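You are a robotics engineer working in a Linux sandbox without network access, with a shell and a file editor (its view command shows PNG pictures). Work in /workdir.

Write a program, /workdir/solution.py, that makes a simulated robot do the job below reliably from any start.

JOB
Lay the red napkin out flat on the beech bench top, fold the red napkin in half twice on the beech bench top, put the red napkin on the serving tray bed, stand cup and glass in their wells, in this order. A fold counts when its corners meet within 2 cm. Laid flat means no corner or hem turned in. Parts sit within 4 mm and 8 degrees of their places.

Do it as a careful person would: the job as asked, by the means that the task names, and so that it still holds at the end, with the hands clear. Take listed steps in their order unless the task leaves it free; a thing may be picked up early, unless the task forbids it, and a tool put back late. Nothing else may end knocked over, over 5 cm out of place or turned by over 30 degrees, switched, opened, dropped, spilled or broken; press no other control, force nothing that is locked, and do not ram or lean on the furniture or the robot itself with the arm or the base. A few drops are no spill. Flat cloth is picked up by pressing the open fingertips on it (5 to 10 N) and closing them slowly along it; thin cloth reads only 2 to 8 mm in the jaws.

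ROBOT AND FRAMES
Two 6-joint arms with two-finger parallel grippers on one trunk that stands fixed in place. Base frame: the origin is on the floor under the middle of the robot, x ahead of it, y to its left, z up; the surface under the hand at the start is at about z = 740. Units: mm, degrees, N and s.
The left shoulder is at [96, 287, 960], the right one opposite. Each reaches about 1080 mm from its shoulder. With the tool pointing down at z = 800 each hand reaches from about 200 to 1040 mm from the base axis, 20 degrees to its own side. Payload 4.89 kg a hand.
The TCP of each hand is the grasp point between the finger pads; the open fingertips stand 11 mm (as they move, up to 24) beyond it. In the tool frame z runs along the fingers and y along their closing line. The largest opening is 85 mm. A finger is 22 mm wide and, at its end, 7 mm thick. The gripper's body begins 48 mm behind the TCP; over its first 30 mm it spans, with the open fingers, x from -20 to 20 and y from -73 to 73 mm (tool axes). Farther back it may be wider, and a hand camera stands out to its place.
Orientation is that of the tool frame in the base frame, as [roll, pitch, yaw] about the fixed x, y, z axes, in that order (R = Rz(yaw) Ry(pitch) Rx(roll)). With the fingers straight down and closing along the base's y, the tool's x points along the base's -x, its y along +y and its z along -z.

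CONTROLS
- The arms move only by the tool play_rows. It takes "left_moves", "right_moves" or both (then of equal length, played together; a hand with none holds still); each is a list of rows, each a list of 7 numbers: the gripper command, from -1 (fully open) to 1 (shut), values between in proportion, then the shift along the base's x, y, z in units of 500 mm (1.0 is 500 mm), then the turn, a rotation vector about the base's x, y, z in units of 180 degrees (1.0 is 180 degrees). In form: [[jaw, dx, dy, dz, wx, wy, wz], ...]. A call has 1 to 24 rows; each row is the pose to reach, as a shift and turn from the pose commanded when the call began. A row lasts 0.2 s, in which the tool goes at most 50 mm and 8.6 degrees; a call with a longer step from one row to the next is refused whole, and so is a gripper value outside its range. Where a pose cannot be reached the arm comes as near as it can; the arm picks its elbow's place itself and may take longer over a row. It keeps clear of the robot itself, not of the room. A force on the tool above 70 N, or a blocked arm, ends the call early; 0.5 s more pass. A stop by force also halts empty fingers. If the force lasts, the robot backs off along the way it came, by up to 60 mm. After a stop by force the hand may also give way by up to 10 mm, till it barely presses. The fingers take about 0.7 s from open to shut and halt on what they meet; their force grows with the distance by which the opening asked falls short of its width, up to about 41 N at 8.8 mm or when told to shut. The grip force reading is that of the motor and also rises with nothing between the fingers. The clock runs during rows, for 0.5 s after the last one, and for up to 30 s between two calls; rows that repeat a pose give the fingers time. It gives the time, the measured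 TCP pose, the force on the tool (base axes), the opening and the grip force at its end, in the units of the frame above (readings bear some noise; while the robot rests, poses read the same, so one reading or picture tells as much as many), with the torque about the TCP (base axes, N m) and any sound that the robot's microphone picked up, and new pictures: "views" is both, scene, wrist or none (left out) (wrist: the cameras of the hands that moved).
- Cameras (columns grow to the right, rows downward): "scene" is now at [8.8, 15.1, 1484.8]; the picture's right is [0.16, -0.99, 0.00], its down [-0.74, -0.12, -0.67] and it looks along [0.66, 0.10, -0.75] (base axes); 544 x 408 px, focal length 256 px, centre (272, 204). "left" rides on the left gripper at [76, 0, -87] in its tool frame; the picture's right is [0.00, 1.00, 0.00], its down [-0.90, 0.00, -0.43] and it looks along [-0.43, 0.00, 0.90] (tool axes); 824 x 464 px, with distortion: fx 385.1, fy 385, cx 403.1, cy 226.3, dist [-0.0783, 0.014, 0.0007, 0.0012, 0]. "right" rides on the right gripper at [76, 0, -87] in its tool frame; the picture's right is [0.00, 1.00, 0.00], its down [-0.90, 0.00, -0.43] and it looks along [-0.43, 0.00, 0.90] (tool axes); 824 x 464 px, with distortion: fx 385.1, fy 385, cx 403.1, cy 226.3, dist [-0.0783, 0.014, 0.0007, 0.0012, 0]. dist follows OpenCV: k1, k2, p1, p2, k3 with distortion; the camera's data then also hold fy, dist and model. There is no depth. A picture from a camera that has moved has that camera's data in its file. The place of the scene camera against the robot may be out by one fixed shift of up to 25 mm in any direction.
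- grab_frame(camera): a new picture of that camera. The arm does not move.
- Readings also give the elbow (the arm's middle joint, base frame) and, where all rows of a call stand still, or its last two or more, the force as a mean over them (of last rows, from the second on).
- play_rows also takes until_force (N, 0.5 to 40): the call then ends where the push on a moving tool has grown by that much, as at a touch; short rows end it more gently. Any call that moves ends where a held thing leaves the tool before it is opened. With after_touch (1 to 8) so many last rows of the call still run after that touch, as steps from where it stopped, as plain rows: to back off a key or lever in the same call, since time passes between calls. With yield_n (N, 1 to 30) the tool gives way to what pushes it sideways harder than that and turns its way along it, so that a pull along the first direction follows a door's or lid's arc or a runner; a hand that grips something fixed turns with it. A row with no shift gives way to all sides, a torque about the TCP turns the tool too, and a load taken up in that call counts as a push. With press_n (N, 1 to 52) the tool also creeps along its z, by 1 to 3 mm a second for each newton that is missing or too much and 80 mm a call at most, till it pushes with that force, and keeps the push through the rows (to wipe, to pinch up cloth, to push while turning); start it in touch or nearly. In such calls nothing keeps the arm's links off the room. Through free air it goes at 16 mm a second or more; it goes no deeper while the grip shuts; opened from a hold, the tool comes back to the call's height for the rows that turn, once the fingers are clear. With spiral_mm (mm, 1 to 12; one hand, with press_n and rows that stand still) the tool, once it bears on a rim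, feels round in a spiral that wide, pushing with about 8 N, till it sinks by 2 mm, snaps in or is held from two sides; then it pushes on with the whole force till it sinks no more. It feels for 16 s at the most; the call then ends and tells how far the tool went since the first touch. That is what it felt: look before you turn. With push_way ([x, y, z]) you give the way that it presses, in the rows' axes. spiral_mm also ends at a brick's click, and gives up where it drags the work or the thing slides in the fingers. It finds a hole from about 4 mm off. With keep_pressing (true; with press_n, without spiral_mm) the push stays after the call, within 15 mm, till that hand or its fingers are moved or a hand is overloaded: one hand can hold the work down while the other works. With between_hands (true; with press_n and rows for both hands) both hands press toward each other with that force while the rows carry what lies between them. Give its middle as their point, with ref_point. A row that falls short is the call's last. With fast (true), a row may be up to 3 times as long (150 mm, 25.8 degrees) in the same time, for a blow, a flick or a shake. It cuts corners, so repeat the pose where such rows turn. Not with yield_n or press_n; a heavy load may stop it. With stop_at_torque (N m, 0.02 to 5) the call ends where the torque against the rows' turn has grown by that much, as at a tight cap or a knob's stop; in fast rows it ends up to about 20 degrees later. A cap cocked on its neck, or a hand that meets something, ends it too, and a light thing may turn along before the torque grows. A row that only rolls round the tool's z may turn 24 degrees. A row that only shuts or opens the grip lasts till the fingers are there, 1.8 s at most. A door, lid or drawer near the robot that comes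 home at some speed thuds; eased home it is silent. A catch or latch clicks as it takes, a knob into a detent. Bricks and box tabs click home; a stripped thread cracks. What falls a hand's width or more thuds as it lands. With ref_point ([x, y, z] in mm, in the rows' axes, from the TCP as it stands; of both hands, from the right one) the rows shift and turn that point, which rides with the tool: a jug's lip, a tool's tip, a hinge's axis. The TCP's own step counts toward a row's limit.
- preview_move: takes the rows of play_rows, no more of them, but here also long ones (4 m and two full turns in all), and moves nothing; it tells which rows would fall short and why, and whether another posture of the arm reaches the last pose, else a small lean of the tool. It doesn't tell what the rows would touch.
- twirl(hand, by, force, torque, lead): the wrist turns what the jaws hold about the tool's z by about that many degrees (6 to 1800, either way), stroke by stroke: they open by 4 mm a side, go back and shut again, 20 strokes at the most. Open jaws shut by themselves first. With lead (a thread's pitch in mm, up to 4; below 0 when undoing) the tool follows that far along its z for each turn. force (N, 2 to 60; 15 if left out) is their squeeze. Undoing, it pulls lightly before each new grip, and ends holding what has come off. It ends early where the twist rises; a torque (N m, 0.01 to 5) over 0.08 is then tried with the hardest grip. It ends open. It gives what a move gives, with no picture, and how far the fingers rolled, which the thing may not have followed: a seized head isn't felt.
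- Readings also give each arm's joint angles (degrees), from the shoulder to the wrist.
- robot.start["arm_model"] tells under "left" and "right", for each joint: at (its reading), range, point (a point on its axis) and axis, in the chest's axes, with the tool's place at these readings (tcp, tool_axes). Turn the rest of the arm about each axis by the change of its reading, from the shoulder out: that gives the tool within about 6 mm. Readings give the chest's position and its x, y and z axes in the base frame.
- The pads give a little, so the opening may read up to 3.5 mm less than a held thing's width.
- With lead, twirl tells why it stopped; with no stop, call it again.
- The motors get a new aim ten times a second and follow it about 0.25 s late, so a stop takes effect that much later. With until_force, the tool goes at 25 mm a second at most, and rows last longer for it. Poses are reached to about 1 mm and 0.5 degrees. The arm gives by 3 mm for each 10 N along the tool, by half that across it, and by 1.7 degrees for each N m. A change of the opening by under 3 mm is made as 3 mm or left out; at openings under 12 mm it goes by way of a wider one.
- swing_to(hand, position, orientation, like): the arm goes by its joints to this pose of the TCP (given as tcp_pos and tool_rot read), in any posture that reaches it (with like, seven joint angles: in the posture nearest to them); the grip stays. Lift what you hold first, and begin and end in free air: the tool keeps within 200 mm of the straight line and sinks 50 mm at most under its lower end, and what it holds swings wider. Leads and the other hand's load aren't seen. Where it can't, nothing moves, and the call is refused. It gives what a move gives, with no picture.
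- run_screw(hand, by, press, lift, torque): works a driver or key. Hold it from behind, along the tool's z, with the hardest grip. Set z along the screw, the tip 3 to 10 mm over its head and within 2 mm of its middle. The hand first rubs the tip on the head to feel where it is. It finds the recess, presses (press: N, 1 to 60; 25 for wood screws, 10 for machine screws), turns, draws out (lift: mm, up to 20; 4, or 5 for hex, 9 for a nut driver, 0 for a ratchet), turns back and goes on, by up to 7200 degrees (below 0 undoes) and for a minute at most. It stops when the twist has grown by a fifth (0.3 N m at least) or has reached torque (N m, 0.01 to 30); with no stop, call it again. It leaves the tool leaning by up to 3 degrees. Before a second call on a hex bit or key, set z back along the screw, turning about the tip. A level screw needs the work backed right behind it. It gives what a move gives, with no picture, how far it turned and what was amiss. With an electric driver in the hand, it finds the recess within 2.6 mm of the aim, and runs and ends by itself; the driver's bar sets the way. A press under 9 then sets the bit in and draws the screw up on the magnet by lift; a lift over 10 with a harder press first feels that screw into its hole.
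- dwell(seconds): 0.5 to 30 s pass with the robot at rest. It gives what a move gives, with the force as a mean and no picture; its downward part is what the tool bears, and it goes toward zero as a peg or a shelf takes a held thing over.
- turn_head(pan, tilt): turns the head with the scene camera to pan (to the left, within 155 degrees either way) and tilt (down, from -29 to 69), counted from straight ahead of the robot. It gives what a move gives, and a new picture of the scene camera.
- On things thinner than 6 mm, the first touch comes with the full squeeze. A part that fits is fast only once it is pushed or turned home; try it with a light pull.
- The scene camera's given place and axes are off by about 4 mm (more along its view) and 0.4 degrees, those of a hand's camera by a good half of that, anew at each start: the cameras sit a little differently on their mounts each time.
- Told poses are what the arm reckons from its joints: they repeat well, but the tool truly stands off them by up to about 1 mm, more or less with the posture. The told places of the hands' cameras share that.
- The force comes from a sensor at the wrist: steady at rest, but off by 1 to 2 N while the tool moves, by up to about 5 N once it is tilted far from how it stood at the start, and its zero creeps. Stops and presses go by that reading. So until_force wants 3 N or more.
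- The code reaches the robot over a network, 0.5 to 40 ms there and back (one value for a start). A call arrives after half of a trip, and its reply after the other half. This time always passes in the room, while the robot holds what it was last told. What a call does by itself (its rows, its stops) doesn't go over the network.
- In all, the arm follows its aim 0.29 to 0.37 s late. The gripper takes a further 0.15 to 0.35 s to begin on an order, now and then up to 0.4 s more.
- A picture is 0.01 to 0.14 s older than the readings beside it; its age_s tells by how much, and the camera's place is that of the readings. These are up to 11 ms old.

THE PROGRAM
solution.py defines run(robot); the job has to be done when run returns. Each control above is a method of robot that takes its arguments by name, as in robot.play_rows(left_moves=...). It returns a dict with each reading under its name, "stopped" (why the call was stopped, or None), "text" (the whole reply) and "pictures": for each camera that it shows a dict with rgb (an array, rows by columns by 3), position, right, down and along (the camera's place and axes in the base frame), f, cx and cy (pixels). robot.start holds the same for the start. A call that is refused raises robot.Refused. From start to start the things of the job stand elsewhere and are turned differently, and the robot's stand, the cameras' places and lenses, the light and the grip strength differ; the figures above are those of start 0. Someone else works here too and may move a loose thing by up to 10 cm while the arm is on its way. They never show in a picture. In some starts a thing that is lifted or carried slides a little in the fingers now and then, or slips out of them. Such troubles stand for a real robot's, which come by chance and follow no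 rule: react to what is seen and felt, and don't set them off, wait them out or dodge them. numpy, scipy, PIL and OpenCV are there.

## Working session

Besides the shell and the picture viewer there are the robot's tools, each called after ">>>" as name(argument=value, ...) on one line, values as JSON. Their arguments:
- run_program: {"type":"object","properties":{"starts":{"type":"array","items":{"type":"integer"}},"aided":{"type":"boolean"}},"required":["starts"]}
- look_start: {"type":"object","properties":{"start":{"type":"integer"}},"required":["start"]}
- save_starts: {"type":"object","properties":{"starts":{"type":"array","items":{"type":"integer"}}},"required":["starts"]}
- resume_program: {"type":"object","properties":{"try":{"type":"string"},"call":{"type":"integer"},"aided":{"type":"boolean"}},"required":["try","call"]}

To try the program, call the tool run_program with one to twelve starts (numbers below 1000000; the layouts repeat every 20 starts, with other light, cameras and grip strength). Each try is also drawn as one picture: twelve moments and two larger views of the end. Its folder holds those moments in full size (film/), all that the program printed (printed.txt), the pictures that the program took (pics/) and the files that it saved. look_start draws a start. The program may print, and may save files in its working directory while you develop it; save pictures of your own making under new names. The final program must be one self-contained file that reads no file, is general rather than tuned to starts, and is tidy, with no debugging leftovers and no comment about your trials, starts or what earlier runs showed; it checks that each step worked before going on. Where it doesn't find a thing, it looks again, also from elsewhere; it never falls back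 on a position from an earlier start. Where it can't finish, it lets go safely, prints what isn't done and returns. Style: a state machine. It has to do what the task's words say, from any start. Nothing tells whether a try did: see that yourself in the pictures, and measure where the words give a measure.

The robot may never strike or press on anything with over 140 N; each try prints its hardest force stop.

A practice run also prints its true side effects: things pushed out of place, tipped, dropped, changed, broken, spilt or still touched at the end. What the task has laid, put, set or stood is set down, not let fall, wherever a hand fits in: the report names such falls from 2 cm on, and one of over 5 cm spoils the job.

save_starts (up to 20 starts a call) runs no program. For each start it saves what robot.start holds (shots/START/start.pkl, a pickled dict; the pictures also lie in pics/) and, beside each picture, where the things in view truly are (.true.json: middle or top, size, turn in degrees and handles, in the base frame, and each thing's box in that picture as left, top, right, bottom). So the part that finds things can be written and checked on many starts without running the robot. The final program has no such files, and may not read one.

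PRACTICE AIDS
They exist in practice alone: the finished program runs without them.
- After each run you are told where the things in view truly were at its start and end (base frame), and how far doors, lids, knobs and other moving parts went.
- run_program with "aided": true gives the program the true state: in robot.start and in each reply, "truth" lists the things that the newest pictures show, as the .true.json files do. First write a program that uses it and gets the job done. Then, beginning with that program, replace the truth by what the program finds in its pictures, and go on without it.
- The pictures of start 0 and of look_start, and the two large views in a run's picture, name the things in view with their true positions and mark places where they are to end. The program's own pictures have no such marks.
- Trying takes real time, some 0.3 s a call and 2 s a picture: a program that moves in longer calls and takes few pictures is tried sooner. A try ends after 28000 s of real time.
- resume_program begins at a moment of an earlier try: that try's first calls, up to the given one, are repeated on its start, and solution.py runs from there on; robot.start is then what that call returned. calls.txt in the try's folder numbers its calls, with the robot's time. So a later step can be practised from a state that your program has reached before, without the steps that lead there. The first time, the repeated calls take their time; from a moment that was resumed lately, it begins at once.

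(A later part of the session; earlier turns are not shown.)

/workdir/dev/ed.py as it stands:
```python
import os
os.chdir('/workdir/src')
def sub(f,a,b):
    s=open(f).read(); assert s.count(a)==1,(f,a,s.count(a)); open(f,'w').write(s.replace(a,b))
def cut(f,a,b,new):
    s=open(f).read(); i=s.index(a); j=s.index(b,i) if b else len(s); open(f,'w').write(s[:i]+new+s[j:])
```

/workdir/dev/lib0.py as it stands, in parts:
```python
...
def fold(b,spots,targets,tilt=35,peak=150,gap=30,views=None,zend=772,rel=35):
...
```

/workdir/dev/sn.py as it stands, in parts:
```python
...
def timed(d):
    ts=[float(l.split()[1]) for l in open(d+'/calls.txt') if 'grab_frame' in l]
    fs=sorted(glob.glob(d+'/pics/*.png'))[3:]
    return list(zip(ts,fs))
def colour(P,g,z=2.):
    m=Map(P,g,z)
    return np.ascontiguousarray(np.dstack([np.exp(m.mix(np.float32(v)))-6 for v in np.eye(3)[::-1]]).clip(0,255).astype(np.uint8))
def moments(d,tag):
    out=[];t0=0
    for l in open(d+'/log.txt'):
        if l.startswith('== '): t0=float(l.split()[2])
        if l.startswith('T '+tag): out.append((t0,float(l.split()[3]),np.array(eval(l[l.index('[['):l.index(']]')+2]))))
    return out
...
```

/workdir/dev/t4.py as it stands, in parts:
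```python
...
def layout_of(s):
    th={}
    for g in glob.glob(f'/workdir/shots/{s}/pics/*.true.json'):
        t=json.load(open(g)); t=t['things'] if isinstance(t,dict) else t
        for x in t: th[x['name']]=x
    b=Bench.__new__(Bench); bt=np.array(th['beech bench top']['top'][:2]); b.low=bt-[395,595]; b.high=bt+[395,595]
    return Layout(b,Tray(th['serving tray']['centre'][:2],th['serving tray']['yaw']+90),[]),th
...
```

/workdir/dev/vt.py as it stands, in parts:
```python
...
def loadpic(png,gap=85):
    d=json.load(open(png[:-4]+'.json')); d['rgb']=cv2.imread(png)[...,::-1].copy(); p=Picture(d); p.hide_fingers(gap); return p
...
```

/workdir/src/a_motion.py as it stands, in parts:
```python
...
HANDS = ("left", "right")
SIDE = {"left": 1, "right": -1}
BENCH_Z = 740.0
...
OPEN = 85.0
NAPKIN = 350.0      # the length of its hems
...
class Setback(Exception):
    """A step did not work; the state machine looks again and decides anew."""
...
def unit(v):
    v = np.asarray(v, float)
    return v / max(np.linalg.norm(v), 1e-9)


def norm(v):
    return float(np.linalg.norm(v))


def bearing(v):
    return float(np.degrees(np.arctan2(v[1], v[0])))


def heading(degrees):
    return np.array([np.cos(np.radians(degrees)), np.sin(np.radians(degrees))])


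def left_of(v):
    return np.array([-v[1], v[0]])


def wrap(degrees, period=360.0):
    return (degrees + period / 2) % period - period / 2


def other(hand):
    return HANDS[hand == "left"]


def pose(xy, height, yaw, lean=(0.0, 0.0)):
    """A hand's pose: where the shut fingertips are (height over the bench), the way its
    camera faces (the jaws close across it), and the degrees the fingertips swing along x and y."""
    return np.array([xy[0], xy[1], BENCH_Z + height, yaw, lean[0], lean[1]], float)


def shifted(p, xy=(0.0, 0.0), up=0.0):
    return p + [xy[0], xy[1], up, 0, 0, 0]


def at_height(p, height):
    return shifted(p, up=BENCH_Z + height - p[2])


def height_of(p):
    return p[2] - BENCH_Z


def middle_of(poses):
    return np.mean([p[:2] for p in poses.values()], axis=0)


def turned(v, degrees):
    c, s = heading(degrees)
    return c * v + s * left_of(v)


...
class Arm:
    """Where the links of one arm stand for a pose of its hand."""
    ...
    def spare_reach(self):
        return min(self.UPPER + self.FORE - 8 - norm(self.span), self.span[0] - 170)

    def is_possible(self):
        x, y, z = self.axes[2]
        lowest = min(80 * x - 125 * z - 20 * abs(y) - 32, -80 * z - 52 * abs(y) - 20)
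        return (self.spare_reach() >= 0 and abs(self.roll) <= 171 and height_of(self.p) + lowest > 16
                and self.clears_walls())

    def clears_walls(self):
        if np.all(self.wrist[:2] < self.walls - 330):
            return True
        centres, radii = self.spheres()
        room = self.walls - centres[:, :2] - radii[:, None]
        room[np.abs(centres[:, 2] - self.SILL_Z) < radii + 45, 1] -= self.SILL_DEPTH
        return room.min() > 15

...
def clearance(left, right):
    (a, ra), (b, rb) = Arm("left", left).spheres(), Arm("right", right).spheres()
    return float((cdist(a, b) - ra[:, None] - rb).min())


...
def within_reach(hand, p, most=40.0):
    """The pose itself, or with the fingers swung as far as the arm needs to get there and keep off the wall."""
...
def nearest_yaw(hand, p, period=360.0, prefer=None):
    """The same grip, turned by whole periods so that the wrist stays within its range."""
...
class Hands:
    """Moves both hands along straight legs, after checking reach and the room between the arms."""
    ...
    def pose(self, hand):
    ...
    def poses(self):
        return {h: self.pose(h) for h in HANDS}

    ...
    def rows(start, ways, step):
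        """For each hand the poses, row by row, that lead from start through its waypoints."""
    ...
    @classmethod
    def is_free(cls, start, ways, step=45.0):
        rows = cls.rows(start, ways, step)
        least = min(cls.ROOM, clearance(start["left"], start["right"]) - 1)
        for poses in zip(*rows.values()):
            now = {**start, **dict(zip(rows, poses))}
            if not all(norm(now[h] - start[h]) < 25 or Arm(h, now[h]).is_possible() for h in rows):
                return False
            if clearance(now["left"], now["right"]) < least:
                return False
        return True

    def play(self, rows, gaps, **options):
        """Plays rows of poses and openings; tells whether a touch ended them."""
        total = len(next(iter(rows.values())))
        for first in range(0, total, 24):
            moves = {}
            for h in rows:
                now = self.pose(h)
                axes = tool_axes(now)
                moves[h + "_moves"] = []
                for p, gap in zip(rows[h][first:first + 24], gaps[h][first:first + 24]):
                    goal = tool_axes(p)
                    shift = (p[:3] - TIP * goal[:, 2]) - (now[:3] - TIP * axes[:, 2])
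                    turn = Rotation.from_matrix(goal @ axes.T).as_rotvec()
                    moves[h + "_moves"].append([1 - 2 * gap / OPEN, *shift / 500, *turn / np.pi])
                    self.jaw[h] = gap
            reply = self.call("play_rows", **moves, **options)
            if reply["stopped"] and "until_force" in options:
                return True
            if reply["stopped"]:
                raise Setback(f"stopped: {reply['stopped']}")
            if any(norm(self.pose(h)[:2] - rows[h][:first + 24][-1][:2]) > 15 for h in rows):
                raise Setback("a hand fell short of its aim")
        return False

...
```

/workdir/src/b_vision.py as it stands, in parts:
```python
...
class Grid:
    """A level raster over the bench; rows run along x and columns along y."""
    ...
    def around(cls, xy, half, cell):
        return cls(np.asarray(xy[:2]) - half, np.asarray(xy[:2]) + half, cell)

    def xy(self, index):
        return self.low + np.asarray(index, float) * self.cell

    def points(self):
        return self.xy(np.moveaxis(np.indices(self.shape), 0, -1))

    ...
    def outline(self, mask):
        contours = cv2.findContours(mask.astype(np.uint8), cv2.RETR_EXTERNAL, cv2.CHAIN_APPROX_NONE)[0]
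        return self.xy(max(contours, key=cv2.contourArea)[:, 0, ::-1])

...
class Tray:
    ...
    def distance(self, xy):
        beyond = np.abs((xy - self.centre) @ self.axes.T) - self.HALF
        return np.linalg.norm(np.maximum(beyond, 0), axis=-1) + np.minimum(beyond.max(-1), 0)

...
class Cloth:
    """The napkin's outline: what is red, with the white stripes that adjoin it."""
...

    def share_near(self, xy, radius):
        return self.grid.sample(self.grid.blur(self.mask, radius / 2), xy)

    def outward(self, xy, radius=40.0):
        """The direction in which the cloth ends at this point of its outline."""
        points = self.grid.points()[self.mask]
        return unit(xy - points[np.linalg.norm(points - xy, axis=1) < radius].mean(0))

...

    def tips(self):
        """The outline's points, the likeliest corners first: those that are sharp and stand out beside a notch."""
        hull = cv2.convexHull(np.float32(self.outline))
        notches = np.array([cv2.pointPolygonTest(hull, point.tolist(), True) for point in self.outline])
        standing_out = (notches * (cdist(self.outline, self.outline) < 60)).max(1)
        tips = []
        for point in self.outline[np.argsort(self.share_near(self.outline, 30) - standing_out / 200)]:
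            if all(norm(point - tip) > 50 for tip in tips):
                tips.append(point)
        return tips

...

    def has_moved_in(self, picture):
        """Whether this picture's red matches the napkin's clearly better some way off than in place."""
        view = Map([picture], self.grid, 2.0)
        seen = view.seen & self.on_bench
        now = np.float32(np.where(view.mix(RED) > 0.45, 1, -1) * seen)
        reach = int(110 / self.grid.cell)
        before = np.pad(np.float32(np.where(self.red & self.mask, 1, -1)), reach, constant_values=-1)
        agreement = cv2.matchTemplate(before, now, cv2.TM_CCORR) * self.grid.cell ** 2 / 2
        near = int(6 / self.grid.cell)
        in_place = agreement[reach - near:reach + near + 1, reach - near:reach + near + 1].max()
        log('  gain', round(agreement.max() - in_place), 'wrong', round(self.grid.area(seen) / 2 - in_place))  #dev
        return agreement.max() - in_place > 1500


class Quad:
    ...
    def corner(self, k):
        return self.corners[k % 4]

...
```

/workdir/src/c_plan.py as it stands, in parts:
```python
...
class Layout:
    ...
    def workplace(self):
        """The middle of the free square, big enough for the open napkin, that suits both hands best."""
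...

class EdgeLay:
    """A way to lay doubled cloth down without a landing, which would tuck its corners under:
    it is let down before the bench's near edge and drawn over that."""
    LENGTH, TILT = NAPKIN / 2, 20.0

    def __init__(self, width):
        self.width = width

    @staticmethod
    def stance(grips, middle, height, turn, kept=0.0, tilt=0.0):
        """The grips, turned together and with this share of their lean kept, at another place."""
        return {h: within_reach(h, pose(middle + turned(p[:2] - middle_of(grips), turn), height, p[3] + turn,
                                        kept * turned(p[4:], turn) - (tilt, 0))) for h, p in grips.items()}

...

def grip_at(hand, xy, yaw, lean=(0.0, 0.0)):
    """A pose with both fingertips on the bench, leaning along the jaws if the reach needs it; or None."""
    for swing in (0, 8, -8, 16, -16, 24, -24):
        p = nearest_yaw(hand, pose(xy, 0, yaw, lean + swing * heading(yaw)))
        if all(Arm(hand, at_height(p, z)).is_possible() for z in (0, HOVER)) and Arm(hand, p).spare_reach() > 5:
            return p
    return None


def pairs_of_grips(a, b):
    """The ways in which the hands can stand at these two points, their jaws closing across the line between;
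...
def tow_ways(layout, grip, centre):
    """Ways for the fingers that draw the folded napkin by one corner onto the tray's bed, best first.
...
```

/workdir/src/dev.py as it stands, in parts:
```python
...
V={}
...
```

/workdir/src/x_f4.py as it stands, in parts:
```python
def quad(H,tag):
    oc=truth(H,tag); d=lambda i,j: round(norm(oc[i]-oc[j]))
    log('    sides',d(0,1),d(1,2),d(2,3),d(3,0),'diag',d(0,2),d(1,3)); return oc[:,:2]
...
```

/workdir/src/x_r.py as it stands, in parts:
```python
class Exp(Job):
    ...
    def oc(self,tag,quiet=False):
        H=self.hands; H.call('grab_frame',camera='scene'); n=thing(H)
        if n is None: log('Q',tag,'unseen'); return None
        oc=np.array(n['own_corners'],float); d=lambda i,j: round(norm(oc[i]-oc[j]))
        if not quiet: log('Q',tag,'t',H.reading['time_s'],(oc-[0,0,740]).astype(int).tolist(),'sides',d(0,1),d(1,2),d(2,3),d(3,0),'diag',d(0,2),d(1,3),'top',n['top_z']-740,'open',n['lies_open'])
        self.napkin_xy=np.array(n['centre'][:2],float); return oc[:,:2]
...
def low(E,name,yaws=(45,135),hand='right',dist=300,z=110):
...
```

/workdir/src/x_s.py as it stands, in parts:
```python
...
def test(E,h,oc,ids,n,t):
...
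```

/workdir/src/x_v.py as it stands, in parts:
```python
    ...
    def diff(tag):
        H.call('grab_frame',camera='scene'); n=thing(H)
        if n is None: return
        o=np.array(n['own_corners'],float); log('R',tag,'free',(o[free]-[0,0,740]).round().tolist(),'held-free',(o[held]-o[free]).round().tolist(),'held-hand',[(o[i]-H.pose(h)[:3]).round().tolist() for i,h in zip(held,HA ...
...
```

```bash
cd /workdir; cat dev/hp.py dev/vt.py | head -70; cat dev/t4.py | head -20; cat dev/sn.py | head -30
```

```text
from sn import *
ims=[]
for a in sys.argv[1:]:
    run,s=a.split(':'); d=f'/workdir/runs/{run}_start{s}'; t0,t1,oc=moments(d,'inspected')[0]
    P=[loadpic(f) for t,f in timed(d) if t0<t<=t1+0.05 and 'scene' not in f]
    g=Grid.around(oc[:,:2].mean(0)-(25,20),175,0.5); im=colour(P,g,12.)
    for q in oc: cv2.circle(im,tuple(((q[:2]-g.low)/g.cell)[::-1].astype(int).tolist()),3,(255,0,0),-1)
    im=np.ascontiguousarray(im[::-1,::-1]); cv2.putText(im,a,(3,15),0,0.55,(0,255,0),2); ims.append(im)
cv2.imwrite('m.png',np.hstack(ims))
import sys,glob,json,os,pickle
for f in ('a_motion.py','dev.py','b_vision.py'): exec(open('/workdir/src/'+f).read())
log=lambda *a: None
from mont import mont
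def loadpic(png,gap=85):
    d=json.load(open(png[:-4]+'.json')); d['rgb']=cv2.imread(png)[...,::-1].copy(); p=Picture(d); p.hide_fingers(gap); return p
def pics(run,cam='*'):
    return sorted(f for f in glob.glob(run+'/pics/*_'+cam+'.png') if 'scene' not in f)
from vt import *
import vt,time
exec(open('/workdir/src/c_plan.py').read())
def layout_of(s):
    th={}
    for g in glob.glob(f'/workdir/shots/{s}/pics/*.true.json'):
        t=json.load(open(g)); t=t['things'] if isinstance(t,dict) else t
        for x in t: th[x['name']]=x
    b=Bench.__new__(Bench); bt=np.array(th['beech bench top']['top'][:2]); b.low=bt-[395,595]; b.high=bt+[395,595]
    return Layout(b,Tray(th['serving tray']['centre'][:2],th['serving tray']['yaw']+90),[]),th
def desc(pl):
    if pl is None: return 'NONE'
    return f"c{pl.centre.astype(int).tolist()} d{bearing(pl.forward):.0f} lean{max(norm(p[4:]) for w in pl.laying.values() for p in w):.0f}"
def fw(g): a=bearing(g['left'][:2]-g['right'][:2]); return [a+90,a-90]
if __name__=='__main__':
  for s in range(20):
    t0=time.time(); L,th=layout_of(s); W=L.workplace(); out=[s,W.astype(int)]
    def best(a,b,lay,pref,forwards=None,check=None):
        for g in pairs_of_grips(a,b):
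            pl=lay.plan(L,g,g,forwards or fw(g),pref,check)
# sn.py run tag start:index ... -> top-down views of what the program saw at logged moments
from vt import *
import re
def timed(d):
    ts=[float(l.split()[1]) for l in open(d+'/calls.txt') if 'grab_frame' in l]
    fs=sorted(glob.glob(d+'/pics/*.png'))[3:]
    return list(zip(ts,fs))
def colour(P,g,z=2.):
    m=Map(P,g,z)
    return np.ascontiguousarray(np.dstack([np.exp(m.mix(np.float32(v)))-6 for v in np.eye(3)[::-1]]).clip(0,255).astype(np.uint8))
def moments(d,tag):
    out=[];t0=0
    for l in open(d+'/log.txt'):
        if l.startswith('== '): t0=float(l.split()[2])
        if l.startswith('T '+tag): out.append((t0,float(l.split()[3]),np.array(eval(l[l.index('[['):l.index(']]')+2]))))
    return out
if __name__=='__main__':
    run,tag=sys.argv[1:3]; ims=[]; half=float(os.environ.get('HALF',240)); px=int(os.environ.get('PX',380))
    for a in sys.argv[3:]:
        s,idx=a.split(':'); d=f'/workdir/runs/{run}_start{s}'; M=moments(d,tag)
        for i in (range(len(M)) if idx=='*' else map(int,idx.split(','))):
            t0,t1,oc=M[i]
            P=[loadpic(f) for t,f in timed(d) if t0<t<=t1+0.05 and 'scene' not in f]
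            c=(oc[:,:2].min(0)+oc[:,:2].max(0))/2
            if tag=='FOLD1' or tag=='FOLD2' or tag=='SERVED':
                g=Grid.around(c,330,3.); m=Map(P,g,2.); r=g.morph((m.mix(RED)>0.45)&m.seen,cv2.MORPH_CLOSE,8); lab,n=ndimage.label(r); k=1+np.argmax(ndimage.sum(r,lab,range(1,n+1))); c=g.points()[lab==k].mean(0)
            g=Grid.around(c,half,2*half/px); im=colour(P,g)
            for q in oc: cv2.circle(im,tuple(((q[:2]-g.low)/g.cell)[::-1].astype(int).tolist()),3,(255,0,0),-1)
            im=np.ascontiguousarray(im[::-1,::-1][:px,:px]); cv2.putText(im,f'{s}:{i}',(3,15),0,0.55,(0,255,0),2); ims.append(im)
    n=int(os.environ.get('COLS',4))
```

```bash
cd /workdir/dev; tail -2 sn.py; PX=340 python3 sn.py 072 inspected 3:4,7 7:3,6 9:5,8 0:4,8 2:5 10:3,7 4:3
```

```text
    while len(ims)%n: ims.append(ims[0]*0)
    cv2.imwrite('m.png',np.vstack([np.hstack(ims[i:i+n]) for i in range(0,len(ims),n)]))
```

View /workdir/dev/m.png

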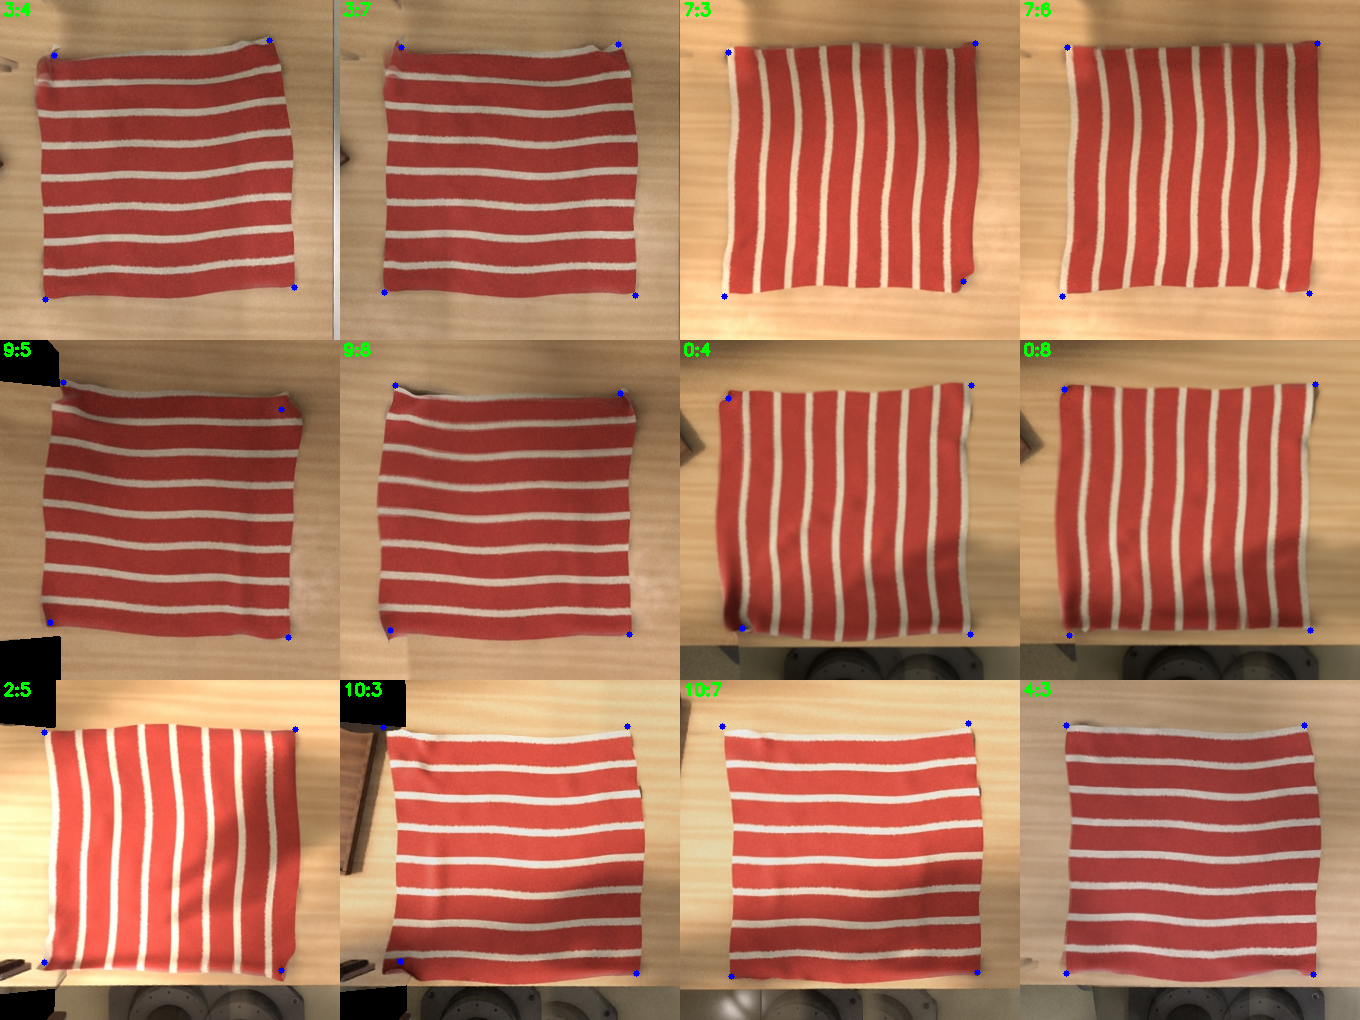

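```bash
cd /workdir/dev; cat > hr.py <<'E'
from sn import *
class B:
    def depth(s,xy): return np.full(xy.shape[:-1],100.)
def ends(c):
    tip=c.tips()[0]
    hull=cv2.approxPolyDP(cv2.convexHull(np.float32(c.outline)),9,True)[:,0].astype(float)
    k=np.argmin(np.linalg.norm(hull-tip,axis=1))
    return tip,max((hull[k-1],hull[(k+1)%len(hull)]),key=lambda p:norm(p-tip)),hull
ims=[]
for s in range(12):
  for idx in (0,1):
    d=f'/workdir/runs/072_start{s}'; t0,t1,oc=moments(d,'inspected')[idx]
    P=[loadpic(f) for t,f in timed(d) if t0<t<=t1+0.05 and 'scene' not in f]
    g=Grid.around(oc[:,:2].mean(0),230,1.5); c=Cloth(P,B(),g)
    if c.area>0.42*350**2: continue
    a,b,hull=ends(c); e1=unit(oc[3,:2]-oc[0,:2]); F=lambda p:np.round([(p-oc[0,:2])@e1,(p-oc[0,:2])@left_of(e1)]).astype(int).tolist()
    print(s,idx,F(a),F(b),[F(t) for t in c.tips()[1:3]],len(hull))
    if len(ims)<4 and idx==0:
        g=Grid.around(c.centre,190,1.12); im=colour(P,g,12.)
        for q,col in [(q,(255,0,0)) for q in oc]+[(q,(0,255,255)) for q in hull]+[(a,(0,255,0)),(b,(0,255,0))]: cv2.circle(im,tuple(((q[:2]-g.low)/g.cell)[::-1].astype(int).tolist()),3,col,-1)
        ims.append(np.ascontiguousarray(im[::-1,::-1])[:339,:339])
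cv2.imwrite('m.png',np.hstack(ims))
E
python3 hr.py
```

```text
0 0 [-4, -2] [187, 73] [[128, -209], [189, 73]] 7Traceback (most recent call last):
  File "/workdir/dev/hr.py", line 14, in <module>
    g=Grid.around(oc[:,:2].mean(0),230,1.5); c=Cloth(P,B(),g)
                                               ~~~~~^^^^^^^^^
  File "<string>", line 308, in __init__
vt.Setback: the napkin is not in view
```

View /workdir/dev/m.png

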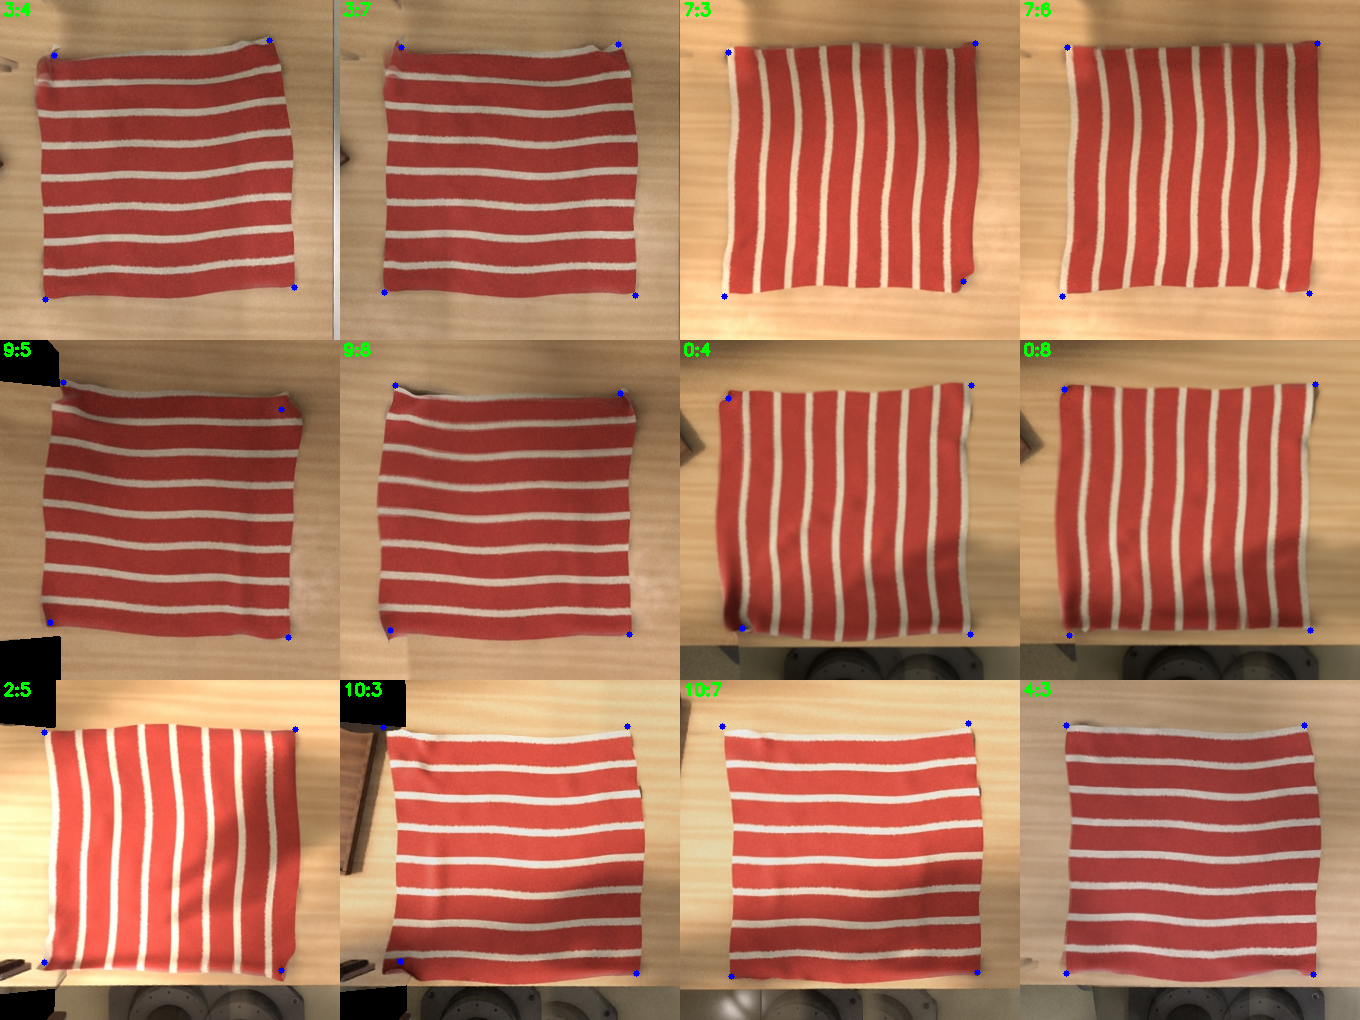

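```bash
cd /workdir/dev; python3 - <<'E'
from ed import *
s=open('hr.py').read().replace("g=Grid.around(oc[:,:2].mean(0),230,1.5); c=Cloth(P,B(),g)","g=Grid.around(oc[:,:2].mean(0),230,1.5)\n    try: c=Cloth(P,B(),g)\n    except Setback: print(s,idx,'none',len(P)); continue")
open('hr.py','w').write(s)
E
python3 hr.py
```

```text
0 0 [-4, -2] [187, 73] [[128, -209], [189, 73]] 7Traceback (most recent call last):
  File "<stdin>", line 2, in <module>
FileNotFoundError: [Errno 2] No such file or directory: 'hr.py'
Traceback (most recent call last):
  File "/workdir/dev/hr.py", line 14, in <module>
    g=Grid.around(oc[:,:2].mean(0),230,1.5); c=Cloth(P,B(),g)
                                               ~~~~~^^^^^^^^^
  File "<string>", line 308, in __init__
vt.Setback: the napkin is not in view
```

```bash
cd /workdir/dev; cat ed.py; sed -i 's/^    g=Grid.around(oc\[:,:2\].mean(0),230,1.5); c=Cloth(P,B(),g)/    g=Grid.around(oc[:,:2].mean(0),230,1.5)\n    try: c=Cloth(P,B(),g)\n    except Setback: print(s,idx,"none",len(P)); continue/' hr.py; python3 hr.py
```

```text
import os
os.chdir('/workdir/src')
def sub(f,a,b):
    s=open(f).read(); assert s.count(a)==1,(f,a,s.count(a)); open(f,'w').write(s.replace(a,b))
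def cut(f,a,b,new):
    s=open(f).read(); i=s.index(a); j=s.index(b,i) if b else len(s); open(f,'w').write(s[:i]+new+s[j:])
0 0 [-4, -2] [187, 73] [[128, -209], [189, 73]] 7
0 1 none 0
1 0 [0, -5] [202, 71] [[204, 71], [153, -208]] 7
2 0 [-2, 0] [191, 73] [[200, -103], [191, 73]] 7
2 1 [0, -7] [191, 69] [[208, -106], [191, 69]] 8
3 0 [137, -204] [244, 14] [[-1, -2], [193, 72]] 7
4 0 [-3, -1] [199, 74] [[199, 74], [144, -206]] 7
4 1 [-1, -4] [205, 70] [[-31, -57], [162, -206]] 6
5 0 [152, -206] [251, 14] [[0, -3], [-28, -62]] 7
6 0 [162, -206] [217, -123] [[1, -5], [-17, -59]] 9
6 1 [1, -5] [222, 70] [[-13, -65], [222, 70]] 8
7 0 [148, -206] [245, 16] [[0, -4], [195, 70]] 7
8 0 [-10, -7] [182, 69] [[124, -214], [182, 69]] 7
8 1 [-9, -4] [182, 72] [[130, -211], [-42, -57]] 6
9 0 [0, -3] [186, 71] [[191, 71], [-36, -51]] 7
9 1 [0, -4] [182, 80] [[164, -200], [182, 80]] 7
10 0 [0, 2] [206, 76] [[-34, -53], [210, 76]] 7
10 1 [-3, -5] [202, 68] [[-31, -60], [162, -213]] 7
11 0 [139, -198] [245, 18] [[-1, 1], [195, 76]] 8
```

View /workdir/dev/m.png

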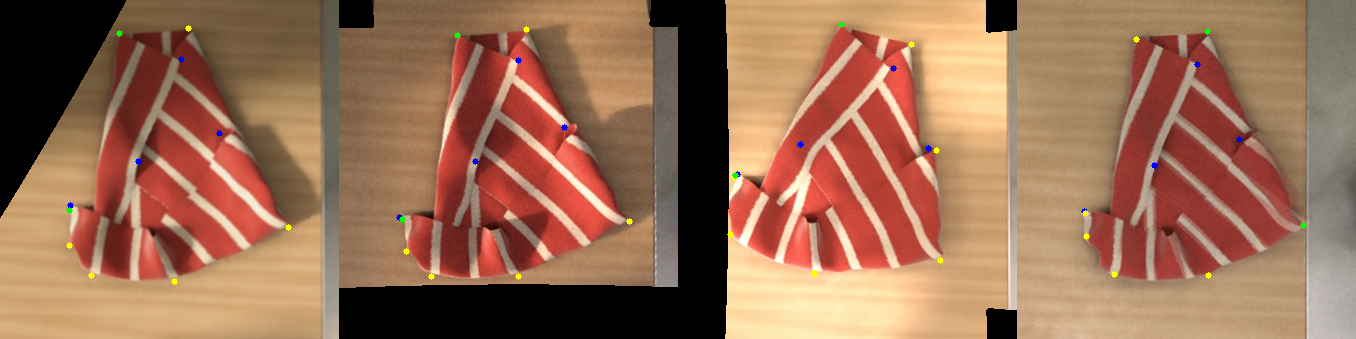

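```bash
cd /workdir/dev; python3 - <<'E'
s=open('hr.py').read()
i=s.index('def ends'); j=s.index('ims=[]')
s=s[:i]+'''def ends(c):
    hull=cv2.convexHull(np.float32(c.outline))
    depths=[cv2.pointPolygonTest(hull,p.tolist(),True) for p in c.outline]
    notch=c.outline[np.argmax(depths)]
    tips=cv2.approxPolyDP(hull,9,True)[:,0].astype(float)
    a,b=min(zip(tips,np.roll(tips,1,0)),key=lambda e:abs((notch-e[0])@left_of(unit(e[1]-e[0]))))
    a,b=sorted((a,b),key=lambda p:norm(p-notch)); print(round(max(depths)),end=' ')
    return a,b,tips
'''+s[j:].replace(",[F(t) for t in c.tips()[1:3]]","")
open('hr.py','w').write(s)
E
python3 hr.py
```

```text
26 0 0 [-4, -2] [187, 73] 7
0 1 none 0
32 1 0 [0, -5] [202, 71] 7
29 2 0 [-4, -1] [191, 73] 7
32 2 1 [-2, -7] [191, 69] 8
36 3 0 [137, -204] [244, 14] 7
32 4 0 [-4, -2] [199, 74] 7
33 4 1 [-2, -4] [205, 70] 6
34 5 0 [0, -3] [194, 68] 7
35 6 0 [1, -5] [219, 71] 9
36 6 1 [-1, -6] [222, 70] 8
36 7 0 [148, -206] [245, 16] 7
25 8 0 [-10, -7] [182, 69] 7
23 8 1 [-12, -6] [182, 72] 6
27 9 0 [0, -3] [186, 71] 7
24 9 1 [-4, -6] [182, 80] 7
38 10 0 [-2, 1] [206, 76] 7
36 10 1 [-3, -5] [202, 68] 7
26 11 0 [-1, 1] [192, 77] 8
```

```bash
cd /workdir/dev; sed -i 's/^from sn import \*/from sn import *\nfrom t4 import layout_of/; s/Cloth(P,B(),g)/Cloth(P,layout_of(s)[0].bench,g)/; s/for s in range(12)/for s in (3,7,8,9)/' hr.py; python3 hr.py
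```

```text
28 3 0 [-1, -2] [188, 71] 7
30 7 0 [0, -4] [191, 71] 8
25 8 0 [-10, -7] [182, 69] 7
23 8 1 [-12, -6] [182, 72] 6
27 9 0 [0, -3] [186, 71] 7
24 9 1 [-4, -6] [182, 80] 7
```

View /workdir/dev/m.png

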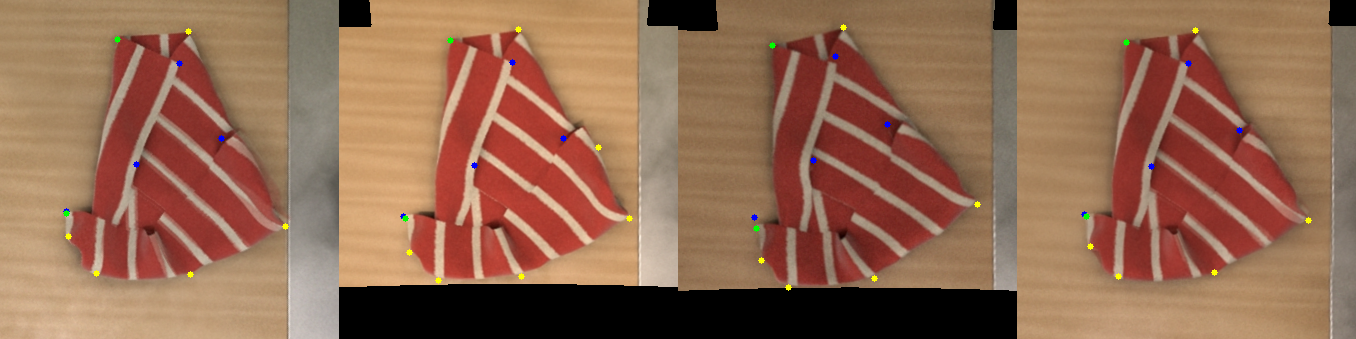

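```bash
cd /workdir; cp -r src src_bak3; grep -h "held thing" runs/0[789]*/log.txt | sort | uniq -c | head -3; cd dev; cat > p1.py <<'E'
from ed import *
# --- motion
sub('a_motion.py','''    def is_possible(self):
        x, y, z = self.axes[2]
        lowest = min(80 * x - 125 * z - 20 * abs(y) - 32, -80 * z - 52 * abs(y) - 20)
        return (self.spare_reach() >= 0 and abs(self.roll) <= 171 and height_of(self.p) + lowest > 16
                and self.clears_walls())
''','''    def is_reachable(self):
        return self.spare_reach() >= 0 and abs(self.roll) <= 171 and self.clears_walls()

    def is_possible(self):
        """Whether the pose is reachable with the gripper's body and camera well above the bench."""
        x, y, z = self.axes[2]
        lowest = min(80 * x - 125 * z - 20 * abs(y) - 32, -80 * z - 52 * abs(y) - 20)
        return height_of(self.p) + lowest > 16 and self.is_reachable()
''')
sub('a_motion.py','def is_free(cls, start, ways, step=45.0):','def is_free(cls, start, ways, step=45.0, test=Arm.is_possible):')
sub('a_motion.py','or Arm(h, now[h]).is_possible() for h in rows','or test(Arm(h, now[h])) for h in rows')
sub('a_motion.py','''            if reply["stopped"]:
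                raise''','''            if "left the tool" in str(reply["stopped"]) and not any(self.holding.values()):
                rest = first + np.argmin(sum(cdist([self.pose(h)], rows[h][first:first + 24]) for h in rows))
                return self.play(*[{h: part[h][rest:] for h in rows} for part in (rows, gaps)], **options)
            if reply["stopped"]:
                raise''')
sub('a_motion.py','''def turned(v, degrees):''','''def ways_through(stances):
    """For each hand its poses, from a list of both hands' poses."""
    return {h: [stance[h] for stance in stances] for h in stances[0]}


def turned(v, degrees):''')
# --- vision
cut('b_vision.py','    def share_near(','    def outward(','')
cut('b_vision.py','    def tips(self):','    def has_moved_in(','''    def corner(self, near, first, second):
        """The corner near this point from which the cloth spreads in these two directions."""
        side = self.border(near + 45 * first, second)
        end = self.border(side + 25 * second, first)
        return end + second * ((self.border(end + 22 * first, second) - end) @ second)

    def flap(self):
        """The tips to either side of the outline's deepest notch, the nearer one first; None without a notch."""
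        hull = cv2.convexHull(np.float32(self.outline))
        depths = [cv2.pointPolygonTest(hull, point.tolist(), True) for point in self.outline]
        notch, tips = self.outline[np.argmax(depths)], cv2.approxPolyDP(hull, 9, True)[:, 0].astype(float)
        ends = min(zip(tips, np.roll(tips, 1, 0)), key=lambda e: abs((notch - e[0]) @ left_of(unit(e[1] - e[0]))))
        return sorted(ends, key=lambda tip: norm(tip - notch)) if max(depths) > 15 else None

''')
# --- planning
cut('c_plan.py','class EdgeLay:','def grip_at(','''def stance(grips, middle, height, turn):
    """The grips, turned together and as upright as the reach allows, at another place."""
    return {h: within_reach(h, pose(middle + turned(p[:2] - middle_of(grips), turn), height, p[3] + turn))
            for h, p in grips.items()}


class Doubling:
    """The first fold. The napkin hangs from one hem before the bench's edge and is drawn over that, so that
    nothing tucks under, until the free hem lies near the edge; the held hem is then brought back onto it."""
    MARGIN, INSET = 70.0, 37.0

    def __init__(self, edge, y):
        self.edge, self.hem = edge, np.array([edge + self.MARGIN, y])
        self.corners = {h: self.hem + (0, SIDE[h] * NAPKIN / 2) for h in HANDS}

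    def ground(self):
        return Grid((self.edge + 20, self.hem[1] - 180), self.hem + (260, 190), 20).points()

    def drawing(self, grips):
        """The stances up to the hanging one, and those from there until the free hem lies in its place."""
        turn = wrap(90 - bearing(grips["left"][:2] - grips["right"][:2]))
        before = np.array([self.edge - 32, self.hem[1]])
        return ([stance(grips, middle_of(grips), 100, 0), stance(grips, before, 385, turn)],
                [stance(grips, xy, z, turn) for xy, z in (
                    (before, 200), (self.hem + (271, 0), 110), (self.hem + (185, 0), 130))])

    def landing(self, poses, corners):
        return [{h: within_reach(h, pose(corners[h] + (x, -SIDE[h] * self.INSET), z, poses[h][3])) for h in HANDS}
                for x, z in ((141, 135), (61, 55), (25, 14))]

    def is_feasible(self, grips):
        stances = sum(self.drawing(grips), [])
        return Hands.is_free(grips, ways_through(stances + self.landing(stances[-1], self.corners)), step=70.0)


class Strip:
    """The doubled napkin, as the hand that is to take its near open corner has it:
    along runs from the near end to the far one, and across from the hems to the fold."""

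    def __init__(self, hand, corners):
        self.hand, self.corners = hand, np.array(corners)
        self.near_open, self.near_fold, self.far_open, self.far_fold = self.corners
        self.along = unit(self.far_fold - self.near_fold + self.far_open - self.near_open)
        self.across, self.centre = -SIDE[hand] * left_of(self.along), self.corners.mean(0)
        self.lengths = (self.corners[2:] - self.corners[:2]) @ self.along
        self.widths = (self.corners[1::2] - self.corners[::2]) @ self.across

    @classmethod
    def planned(cls, hand, corner, direction):
        along = heading(direction) * (NAPKIN + 4)
        across = -SIDE[hand] * left_of(along) / 2
        return cls(hand, [corner, corner + across, corner + along, corner + along + across])

    @classmethod
    def seen(cls, hand, quad, edge):
        """The hems face the robot. A corner that hangs over the edge follows from the other three."""
        first = int(np.argmax(quad.sides[:2] + quad.sides[2:]))
        across = max((-left_of(quad.along(k)) for k in (first, first + 2)), key=lambda outward: outward[0])
        along = SIDE[hand] * left_of(across)
        corners = [quad.corners[np.argmax(quad.corners @ (a * along + b * across))] for a in (-1, 1) for b in (-1, 1)]
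        if corners[0][0] < edge + 15:
            corners[0] = corners[1] + corners[2] - corners[3]
        return cls(hand, corners)

    def sliding(self, goal):
        """The stances in which both hands press on the strip and take it to the goal, and the ground that it sweeps."""
        turn, stances, ground = wrap(bearing(goal.along) - bearing(self.along)), [], []
        border = np.linspace(self.corners, self.corners[[1, 3, 0, 2]], 12).reshape(-1, 2) - self.centre
        for share in np.linspace(0, 1, 9):
            centre = self.centre + share * (goal.centre - self.centre)
            leftward = turned(SIDE[self.hand] * self.along, 1.08 * share * turn)
            yaw = SIDE[self.hand] * wrap(SIDE[self.hand] * bearing(self.along) - 90) + 1.08 * share * turn
            stances.append({h: within_reach(h, pose(centre + SIDE[h] * 102 * leftward, 0, yaw - SIDE[h] * 90))
                            for h in HANDS})
            ground += [centre + turned(point, share * turn) for point in border]
        return stances, np.array(ground)


class PageTurn:
    """The second fold. One hand takes both layers of the corner that hangs over the bench's edge between its
    jaws, the other pinches the fold at the same end, and they turn that half over like the page of a book."""
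    OVERHANG, SLANT, BITE, LEAN, GAP = 47.0, 28.0, 24.0, 45.0, 66.0
    CLOSING = ((-18, 58), (-6, 46), (0, 30), (3, 14), (5, 0), (5, 0), (5, 0), (5, 0))     # height, opening
    ARC = ((0.08, 35, 0.03), (0.25, 90, 0.25), (0.48, 150, 0.5), (0.7, 105, 0.75), (0.9, 42, 0.97), (1, 0, 1))

    def __init__(self, strip, edge):
        self.strip, self.hand, self.helper = strip, strip.hand, other(strip.hand)
        self.side, self.overhang = SIDE[strip.hand], edge - strip.near_open[0]
        self.pointing = heading(-80 * self.side)
        self.reach = (min(25, self.overhang - 19) - self.BITE * strip.across[0]) / max(strip.along[0], 0.5)
        self.bite = strip.near_open + self.reach * strip.along + self.BITE * strip.across
        self.pinch = nearest_yaw(self.helper, pose(
            strip.near_fold + 18 * strip.along - 12 * strip.across, 0, bearing(strip.along)))
        self.pinch = within_reach(self.helper, self.pinch)

    def jaws(self, short, height, gap=GAP):
        """The leaning hand's pose, with its lower fingertip at this height and this far short of the bite."""
        (c, s), shortening = heading(self.LEAN), 13 * (gap / OPEN) ** 2.4
        return pose(self.bite + (gap / 2 * c + shortening * s - short) * self.pointing,
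                    height + gap / 2 * s - shortening * c,
                    bearing(self.pointing) - 90 * self.side, self.LEAN * self.pointing)

    def approach(self):
        return [self.jaws(*place) for place in ((55, 90), (55, 20), (45, -36), (0, -36))]

    def held(self):
        """Both hands with the cloth in their jaws, and some slack between them."""
        return {self.hand: shifted(self.jaws(0, 15, 0), 14 * self.strip.across), self.helper: self.pinch}

    def turning(self, first):
        strip, stances = self.strip, []
        pointing = bearing(strip.across) + 15 * self.side
        last = {self.hand: pose(strip.far_open + (self.BITE + V.get('lv', 0)) * strip.across - (self.reach + V.get('lu', -12)) * strip.along, V.get('lz', 14),
                                pointing + 90 * self.side, 50 * heading(pointing)),
                self.helper: within_reach(self.helper, pose(strip.far_fold - V.get('su', 4) * strip.along - 24 * strip.across,
                                                            14, first[self.helper][3] - 170 * self.side))}
        for h, p in last.items():
            p[3] += np.clip(Arm(h, p).roll, -164, 164) - Arm(h, p).roll
        for share, height, turn in self.ARC:
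            stances.append({h: first[h] + np.repeat([share, turn], 3) * (last[h] - first[h]) for h in HANDS})
            for p in stances[-1].values():
                p[2] = max(p[2], BENCH_Z + height)
            stances[-1][self.helper][:2] -= 15 * min(1, 8 * turn * (1 - turn)) * strip.across
        return stances

    def is_feasible(self):
        waiting = {self.hand: self.approach()[0], self.helper: at_height(self.pinch, 100)}
        stances = [{**waiting, self.hand: p} for p in self.approach()] + [self.held()] + self.turning(self.held())
        return (39 < self.overhang < 58 and abs(self.side * bearing(self.strip.along) - self.SLANT) < 11
                and all(Arm(h, p).is_possible() for h, p in waiting.items())
                and Hands.is_free(waiting, ways_through(stances), step=70.0, test=Arm.is_reachable))


def plan_folds(layout):
    """Where to make the first fold, and where to lay the strip for the second, with most room to spare."""
    edge, options = layout.bench.low[0], []

    def room(ground):
        ground = ground.reshape(-1, 2)
        return layout.room(np.c_[np.maximum(ground[:, 0], edge + 60), ground[:, 1]]).min()

    doublings = [(room(d.ground()), d) for d in (Doubling(edge, y) for y in np.arange(-300, 201, 20.0))]
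    for hand, y in itertools.product(HANDS, np.arange(-200, 201, 20.0)):
        goal = Strip.planned(hand, np.array([edge - PageTurn.OVERHANG, y]), SIDE[hand] * PageTurn.SLANT)
        for spare, doubling in doublings:
            if spare > 5 and abs(doubling.hem[1] - y) < 260:
                cost = (300 * (hand == "left") + abs(y + 60 * SIDE[hand]) + abs(doubling.hem[1] - y) / 4
                        + abs(doubling.hem[1]) / 4 + 4 * max(30 - spare, 0) + 4 * max(45 - room(goal.corners), 0))
                options.append((cost, doubling, goal))
    for _, doubling, goal in sorted(options, key=lambda option: option[0]):
        stances, ground = Strip.planned(goal.hand, doubling.corners[other(goal.hand)], 90 * SIDE[goal.hand]).sliding(goal)
        nearby = (Strip.planned(goal.hand, goal.near_open + (0, aside), bearing(goal.along) + turn)
                  for aside, turn in ((0, 0), (-18, 5), (18, -5)))
        if (room(ground) > 15 and all(PageTurn(strip, edge).is_feasible() for strip in nearby)
                and Hands.is_free(stances[0], ways_through(stances), step=70.0)):
            return doubling, goal
    raise Setback("no room for the folds")


''')
E
python3 p1.py; cat > t13.py <<'E'
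from t4 import *
for s in range(20):
    t0=time.time(); L,th=layout_of(s); Arm.walls=L.bench.high
    try: d,g=plan_folds(L)
    except Setback as e: print(s,e); continue
    W=L.workplace(); gr=pairs_of_grips(W+(-165,135),W+(-165,-135))[0]
    pt=PageTurn(g,L.bench.low[0]); st=pt.turning(pt.held()); c=(g.centre+(g.far_open+g.far_fold)/2)/2; f=unit(g.across-g.along)
    tw=tow_ways(L,c+100*f,c)
    print(s,L.bench.low.astype(int),g.hand,'y0',g.near_open[1],'yc',d.hem[1],d.is_feasible(gr),'lean',round(max(norm(p[4:]) for s_ in sum(d.drawing(gr),[]) for p in s_.values())),'clear',min(round(clearance(**x)) for x in [pt.held()]+st),'roll',round(Arm(pt.hand,pt.approach()[-1]).roll),'reach',round(Arm(pt.hand,pt.approach()[0]).spare_reach()),'room',round(L.tray.distance(np.linspace(g.near_fold,g.far_fold,20)).min()),'tows',len(tw),round(np.linalg.norm(np.diff(tw[0][0],axis=0),axis=1).sum()) if tw else 0,'cpu',round(time.time()-t0,1))
E
python3 t13.py
```

```text
      1 R stop stopped: stopped in row 2 (right hand): the held thing left the tool; the commanded pose is now the measured one
      1 SETBACK stopped: stopped in row 1 (left hand): the held thing left the tool; the commanded pose is now the measured one END
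      1 SETBACK stopped: stopped in row 13 (left hand): the held thing left the tool; the commanded pose is now the measured one END
0 [ 485 -295] right y0 60.0 yc -20.0 True lean 0 clear 37 roll 134 reach 183 room 100 tows 19 441 cpu 0.3
1 [ 285 -395] left y0 -100.0 yc -140.0 True lean 16 clear 37 roll -115 reach 88 room 228 tows 4 1040 cpu 0.7
2 [ 435 -295] right y0 60.0 yc 0.0 True lean 0 clear 37 roll 131 reach 144 room 209 tows 17 700 cpu 0.3
3 [ 385 -345] right y0 60.0 yc -100.0 True lean 0 clear 37 roll 127 reach 108 room 22 tows 6 326 cpu 0.2
4 [ 435 -295] right y0 60.0 yc 0.0 True lean 0 clear 37 roll 131 reach 144 room 147 tows 18 568 cpu 0.2
5 [ 385 -345] right y0 60.0 yc -40.0 True lean 0 clear 37 roll 127 reach 108 room 61 tows 18 486 cpu 0.2
6 [ 385 -445] right y0 60.0 yc 0.0 True lean 0 clear 37 roll 127 reach 108 room 81 tows 19 425 cpu 0.3
7 [ 335 -295] right y0 60.0 yc 0.0 True lean 0 clear 37 roll 124 reach 75 room 207 tows 21 648 cpu 0.3
8 [ 285 -495] left y0 -180.0 yc -220.0 True lean 24 clear 38 roll -110 reach 168 room 135 tows 9 754 cpu 0.7
9 [ 335 -395] right y0 60.0 yc 0.0 True lean 0 clear 37 roll 124 reach 75 room 162 tows 27 543 cpu 0.3
10 [ 485 -445] right y0 -20.0 yc -200.0 True lean 4 clear 37 roll 144 reach 131 room 17 tows 7 397 cpu 0.3
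11 [ 285 -445] left y0 -100.0 yc -120.0 True lean 12 clear 37 roll -115 reach 88 room 181 tows 7 769 cpu 1.0
12 [ 385 -495] right y0 40.0 yc -140.0 True lean 0 clear 37 roll 130 reach 91 room 28 tows 14 482 cpu 0.2
13 [ 335 -395] right y0 60.0 yc -60.0 True lean 0 clear 37 roll 124 reach 75 room 74 tows 13 465 cpu 0.2
14 [ 335 -495] right y0 20.0 yc -120.0 True lean 4 clear 37 roll 128 reach 38 room 59 tows 7 459 cpu 0.3
15 [ 335 -395] right y0 60.0 yc -60.0 True lean 0 clear 37 roll 124 reach 75 room 81 tows 10 407 cpu 0.3
16 [ 435 -345] right y0 60.0 yc -60.0 True lean 0 clear 37 roll 131 reach 144 room 51 tows 17 423 cpu 0.3
17 [ 435 -345] right y0 60.0 yc -100.0 True lean 0 clear 37 roll 131 reach 144 room 28 tows 18 376 cpu 0.3
18 [ 335 -445] left y0 -120.0 yc -140.0 True lean 8 clear 37 roll -118 reach 132 room 174 tows 4 812 cpu 1.0
19 [ 435 -345] right y0 60.0 yc 0.0 True lean 0 clear 37 roll 131 reach 144 room 180 tows 31 501 cpu 0.2
```

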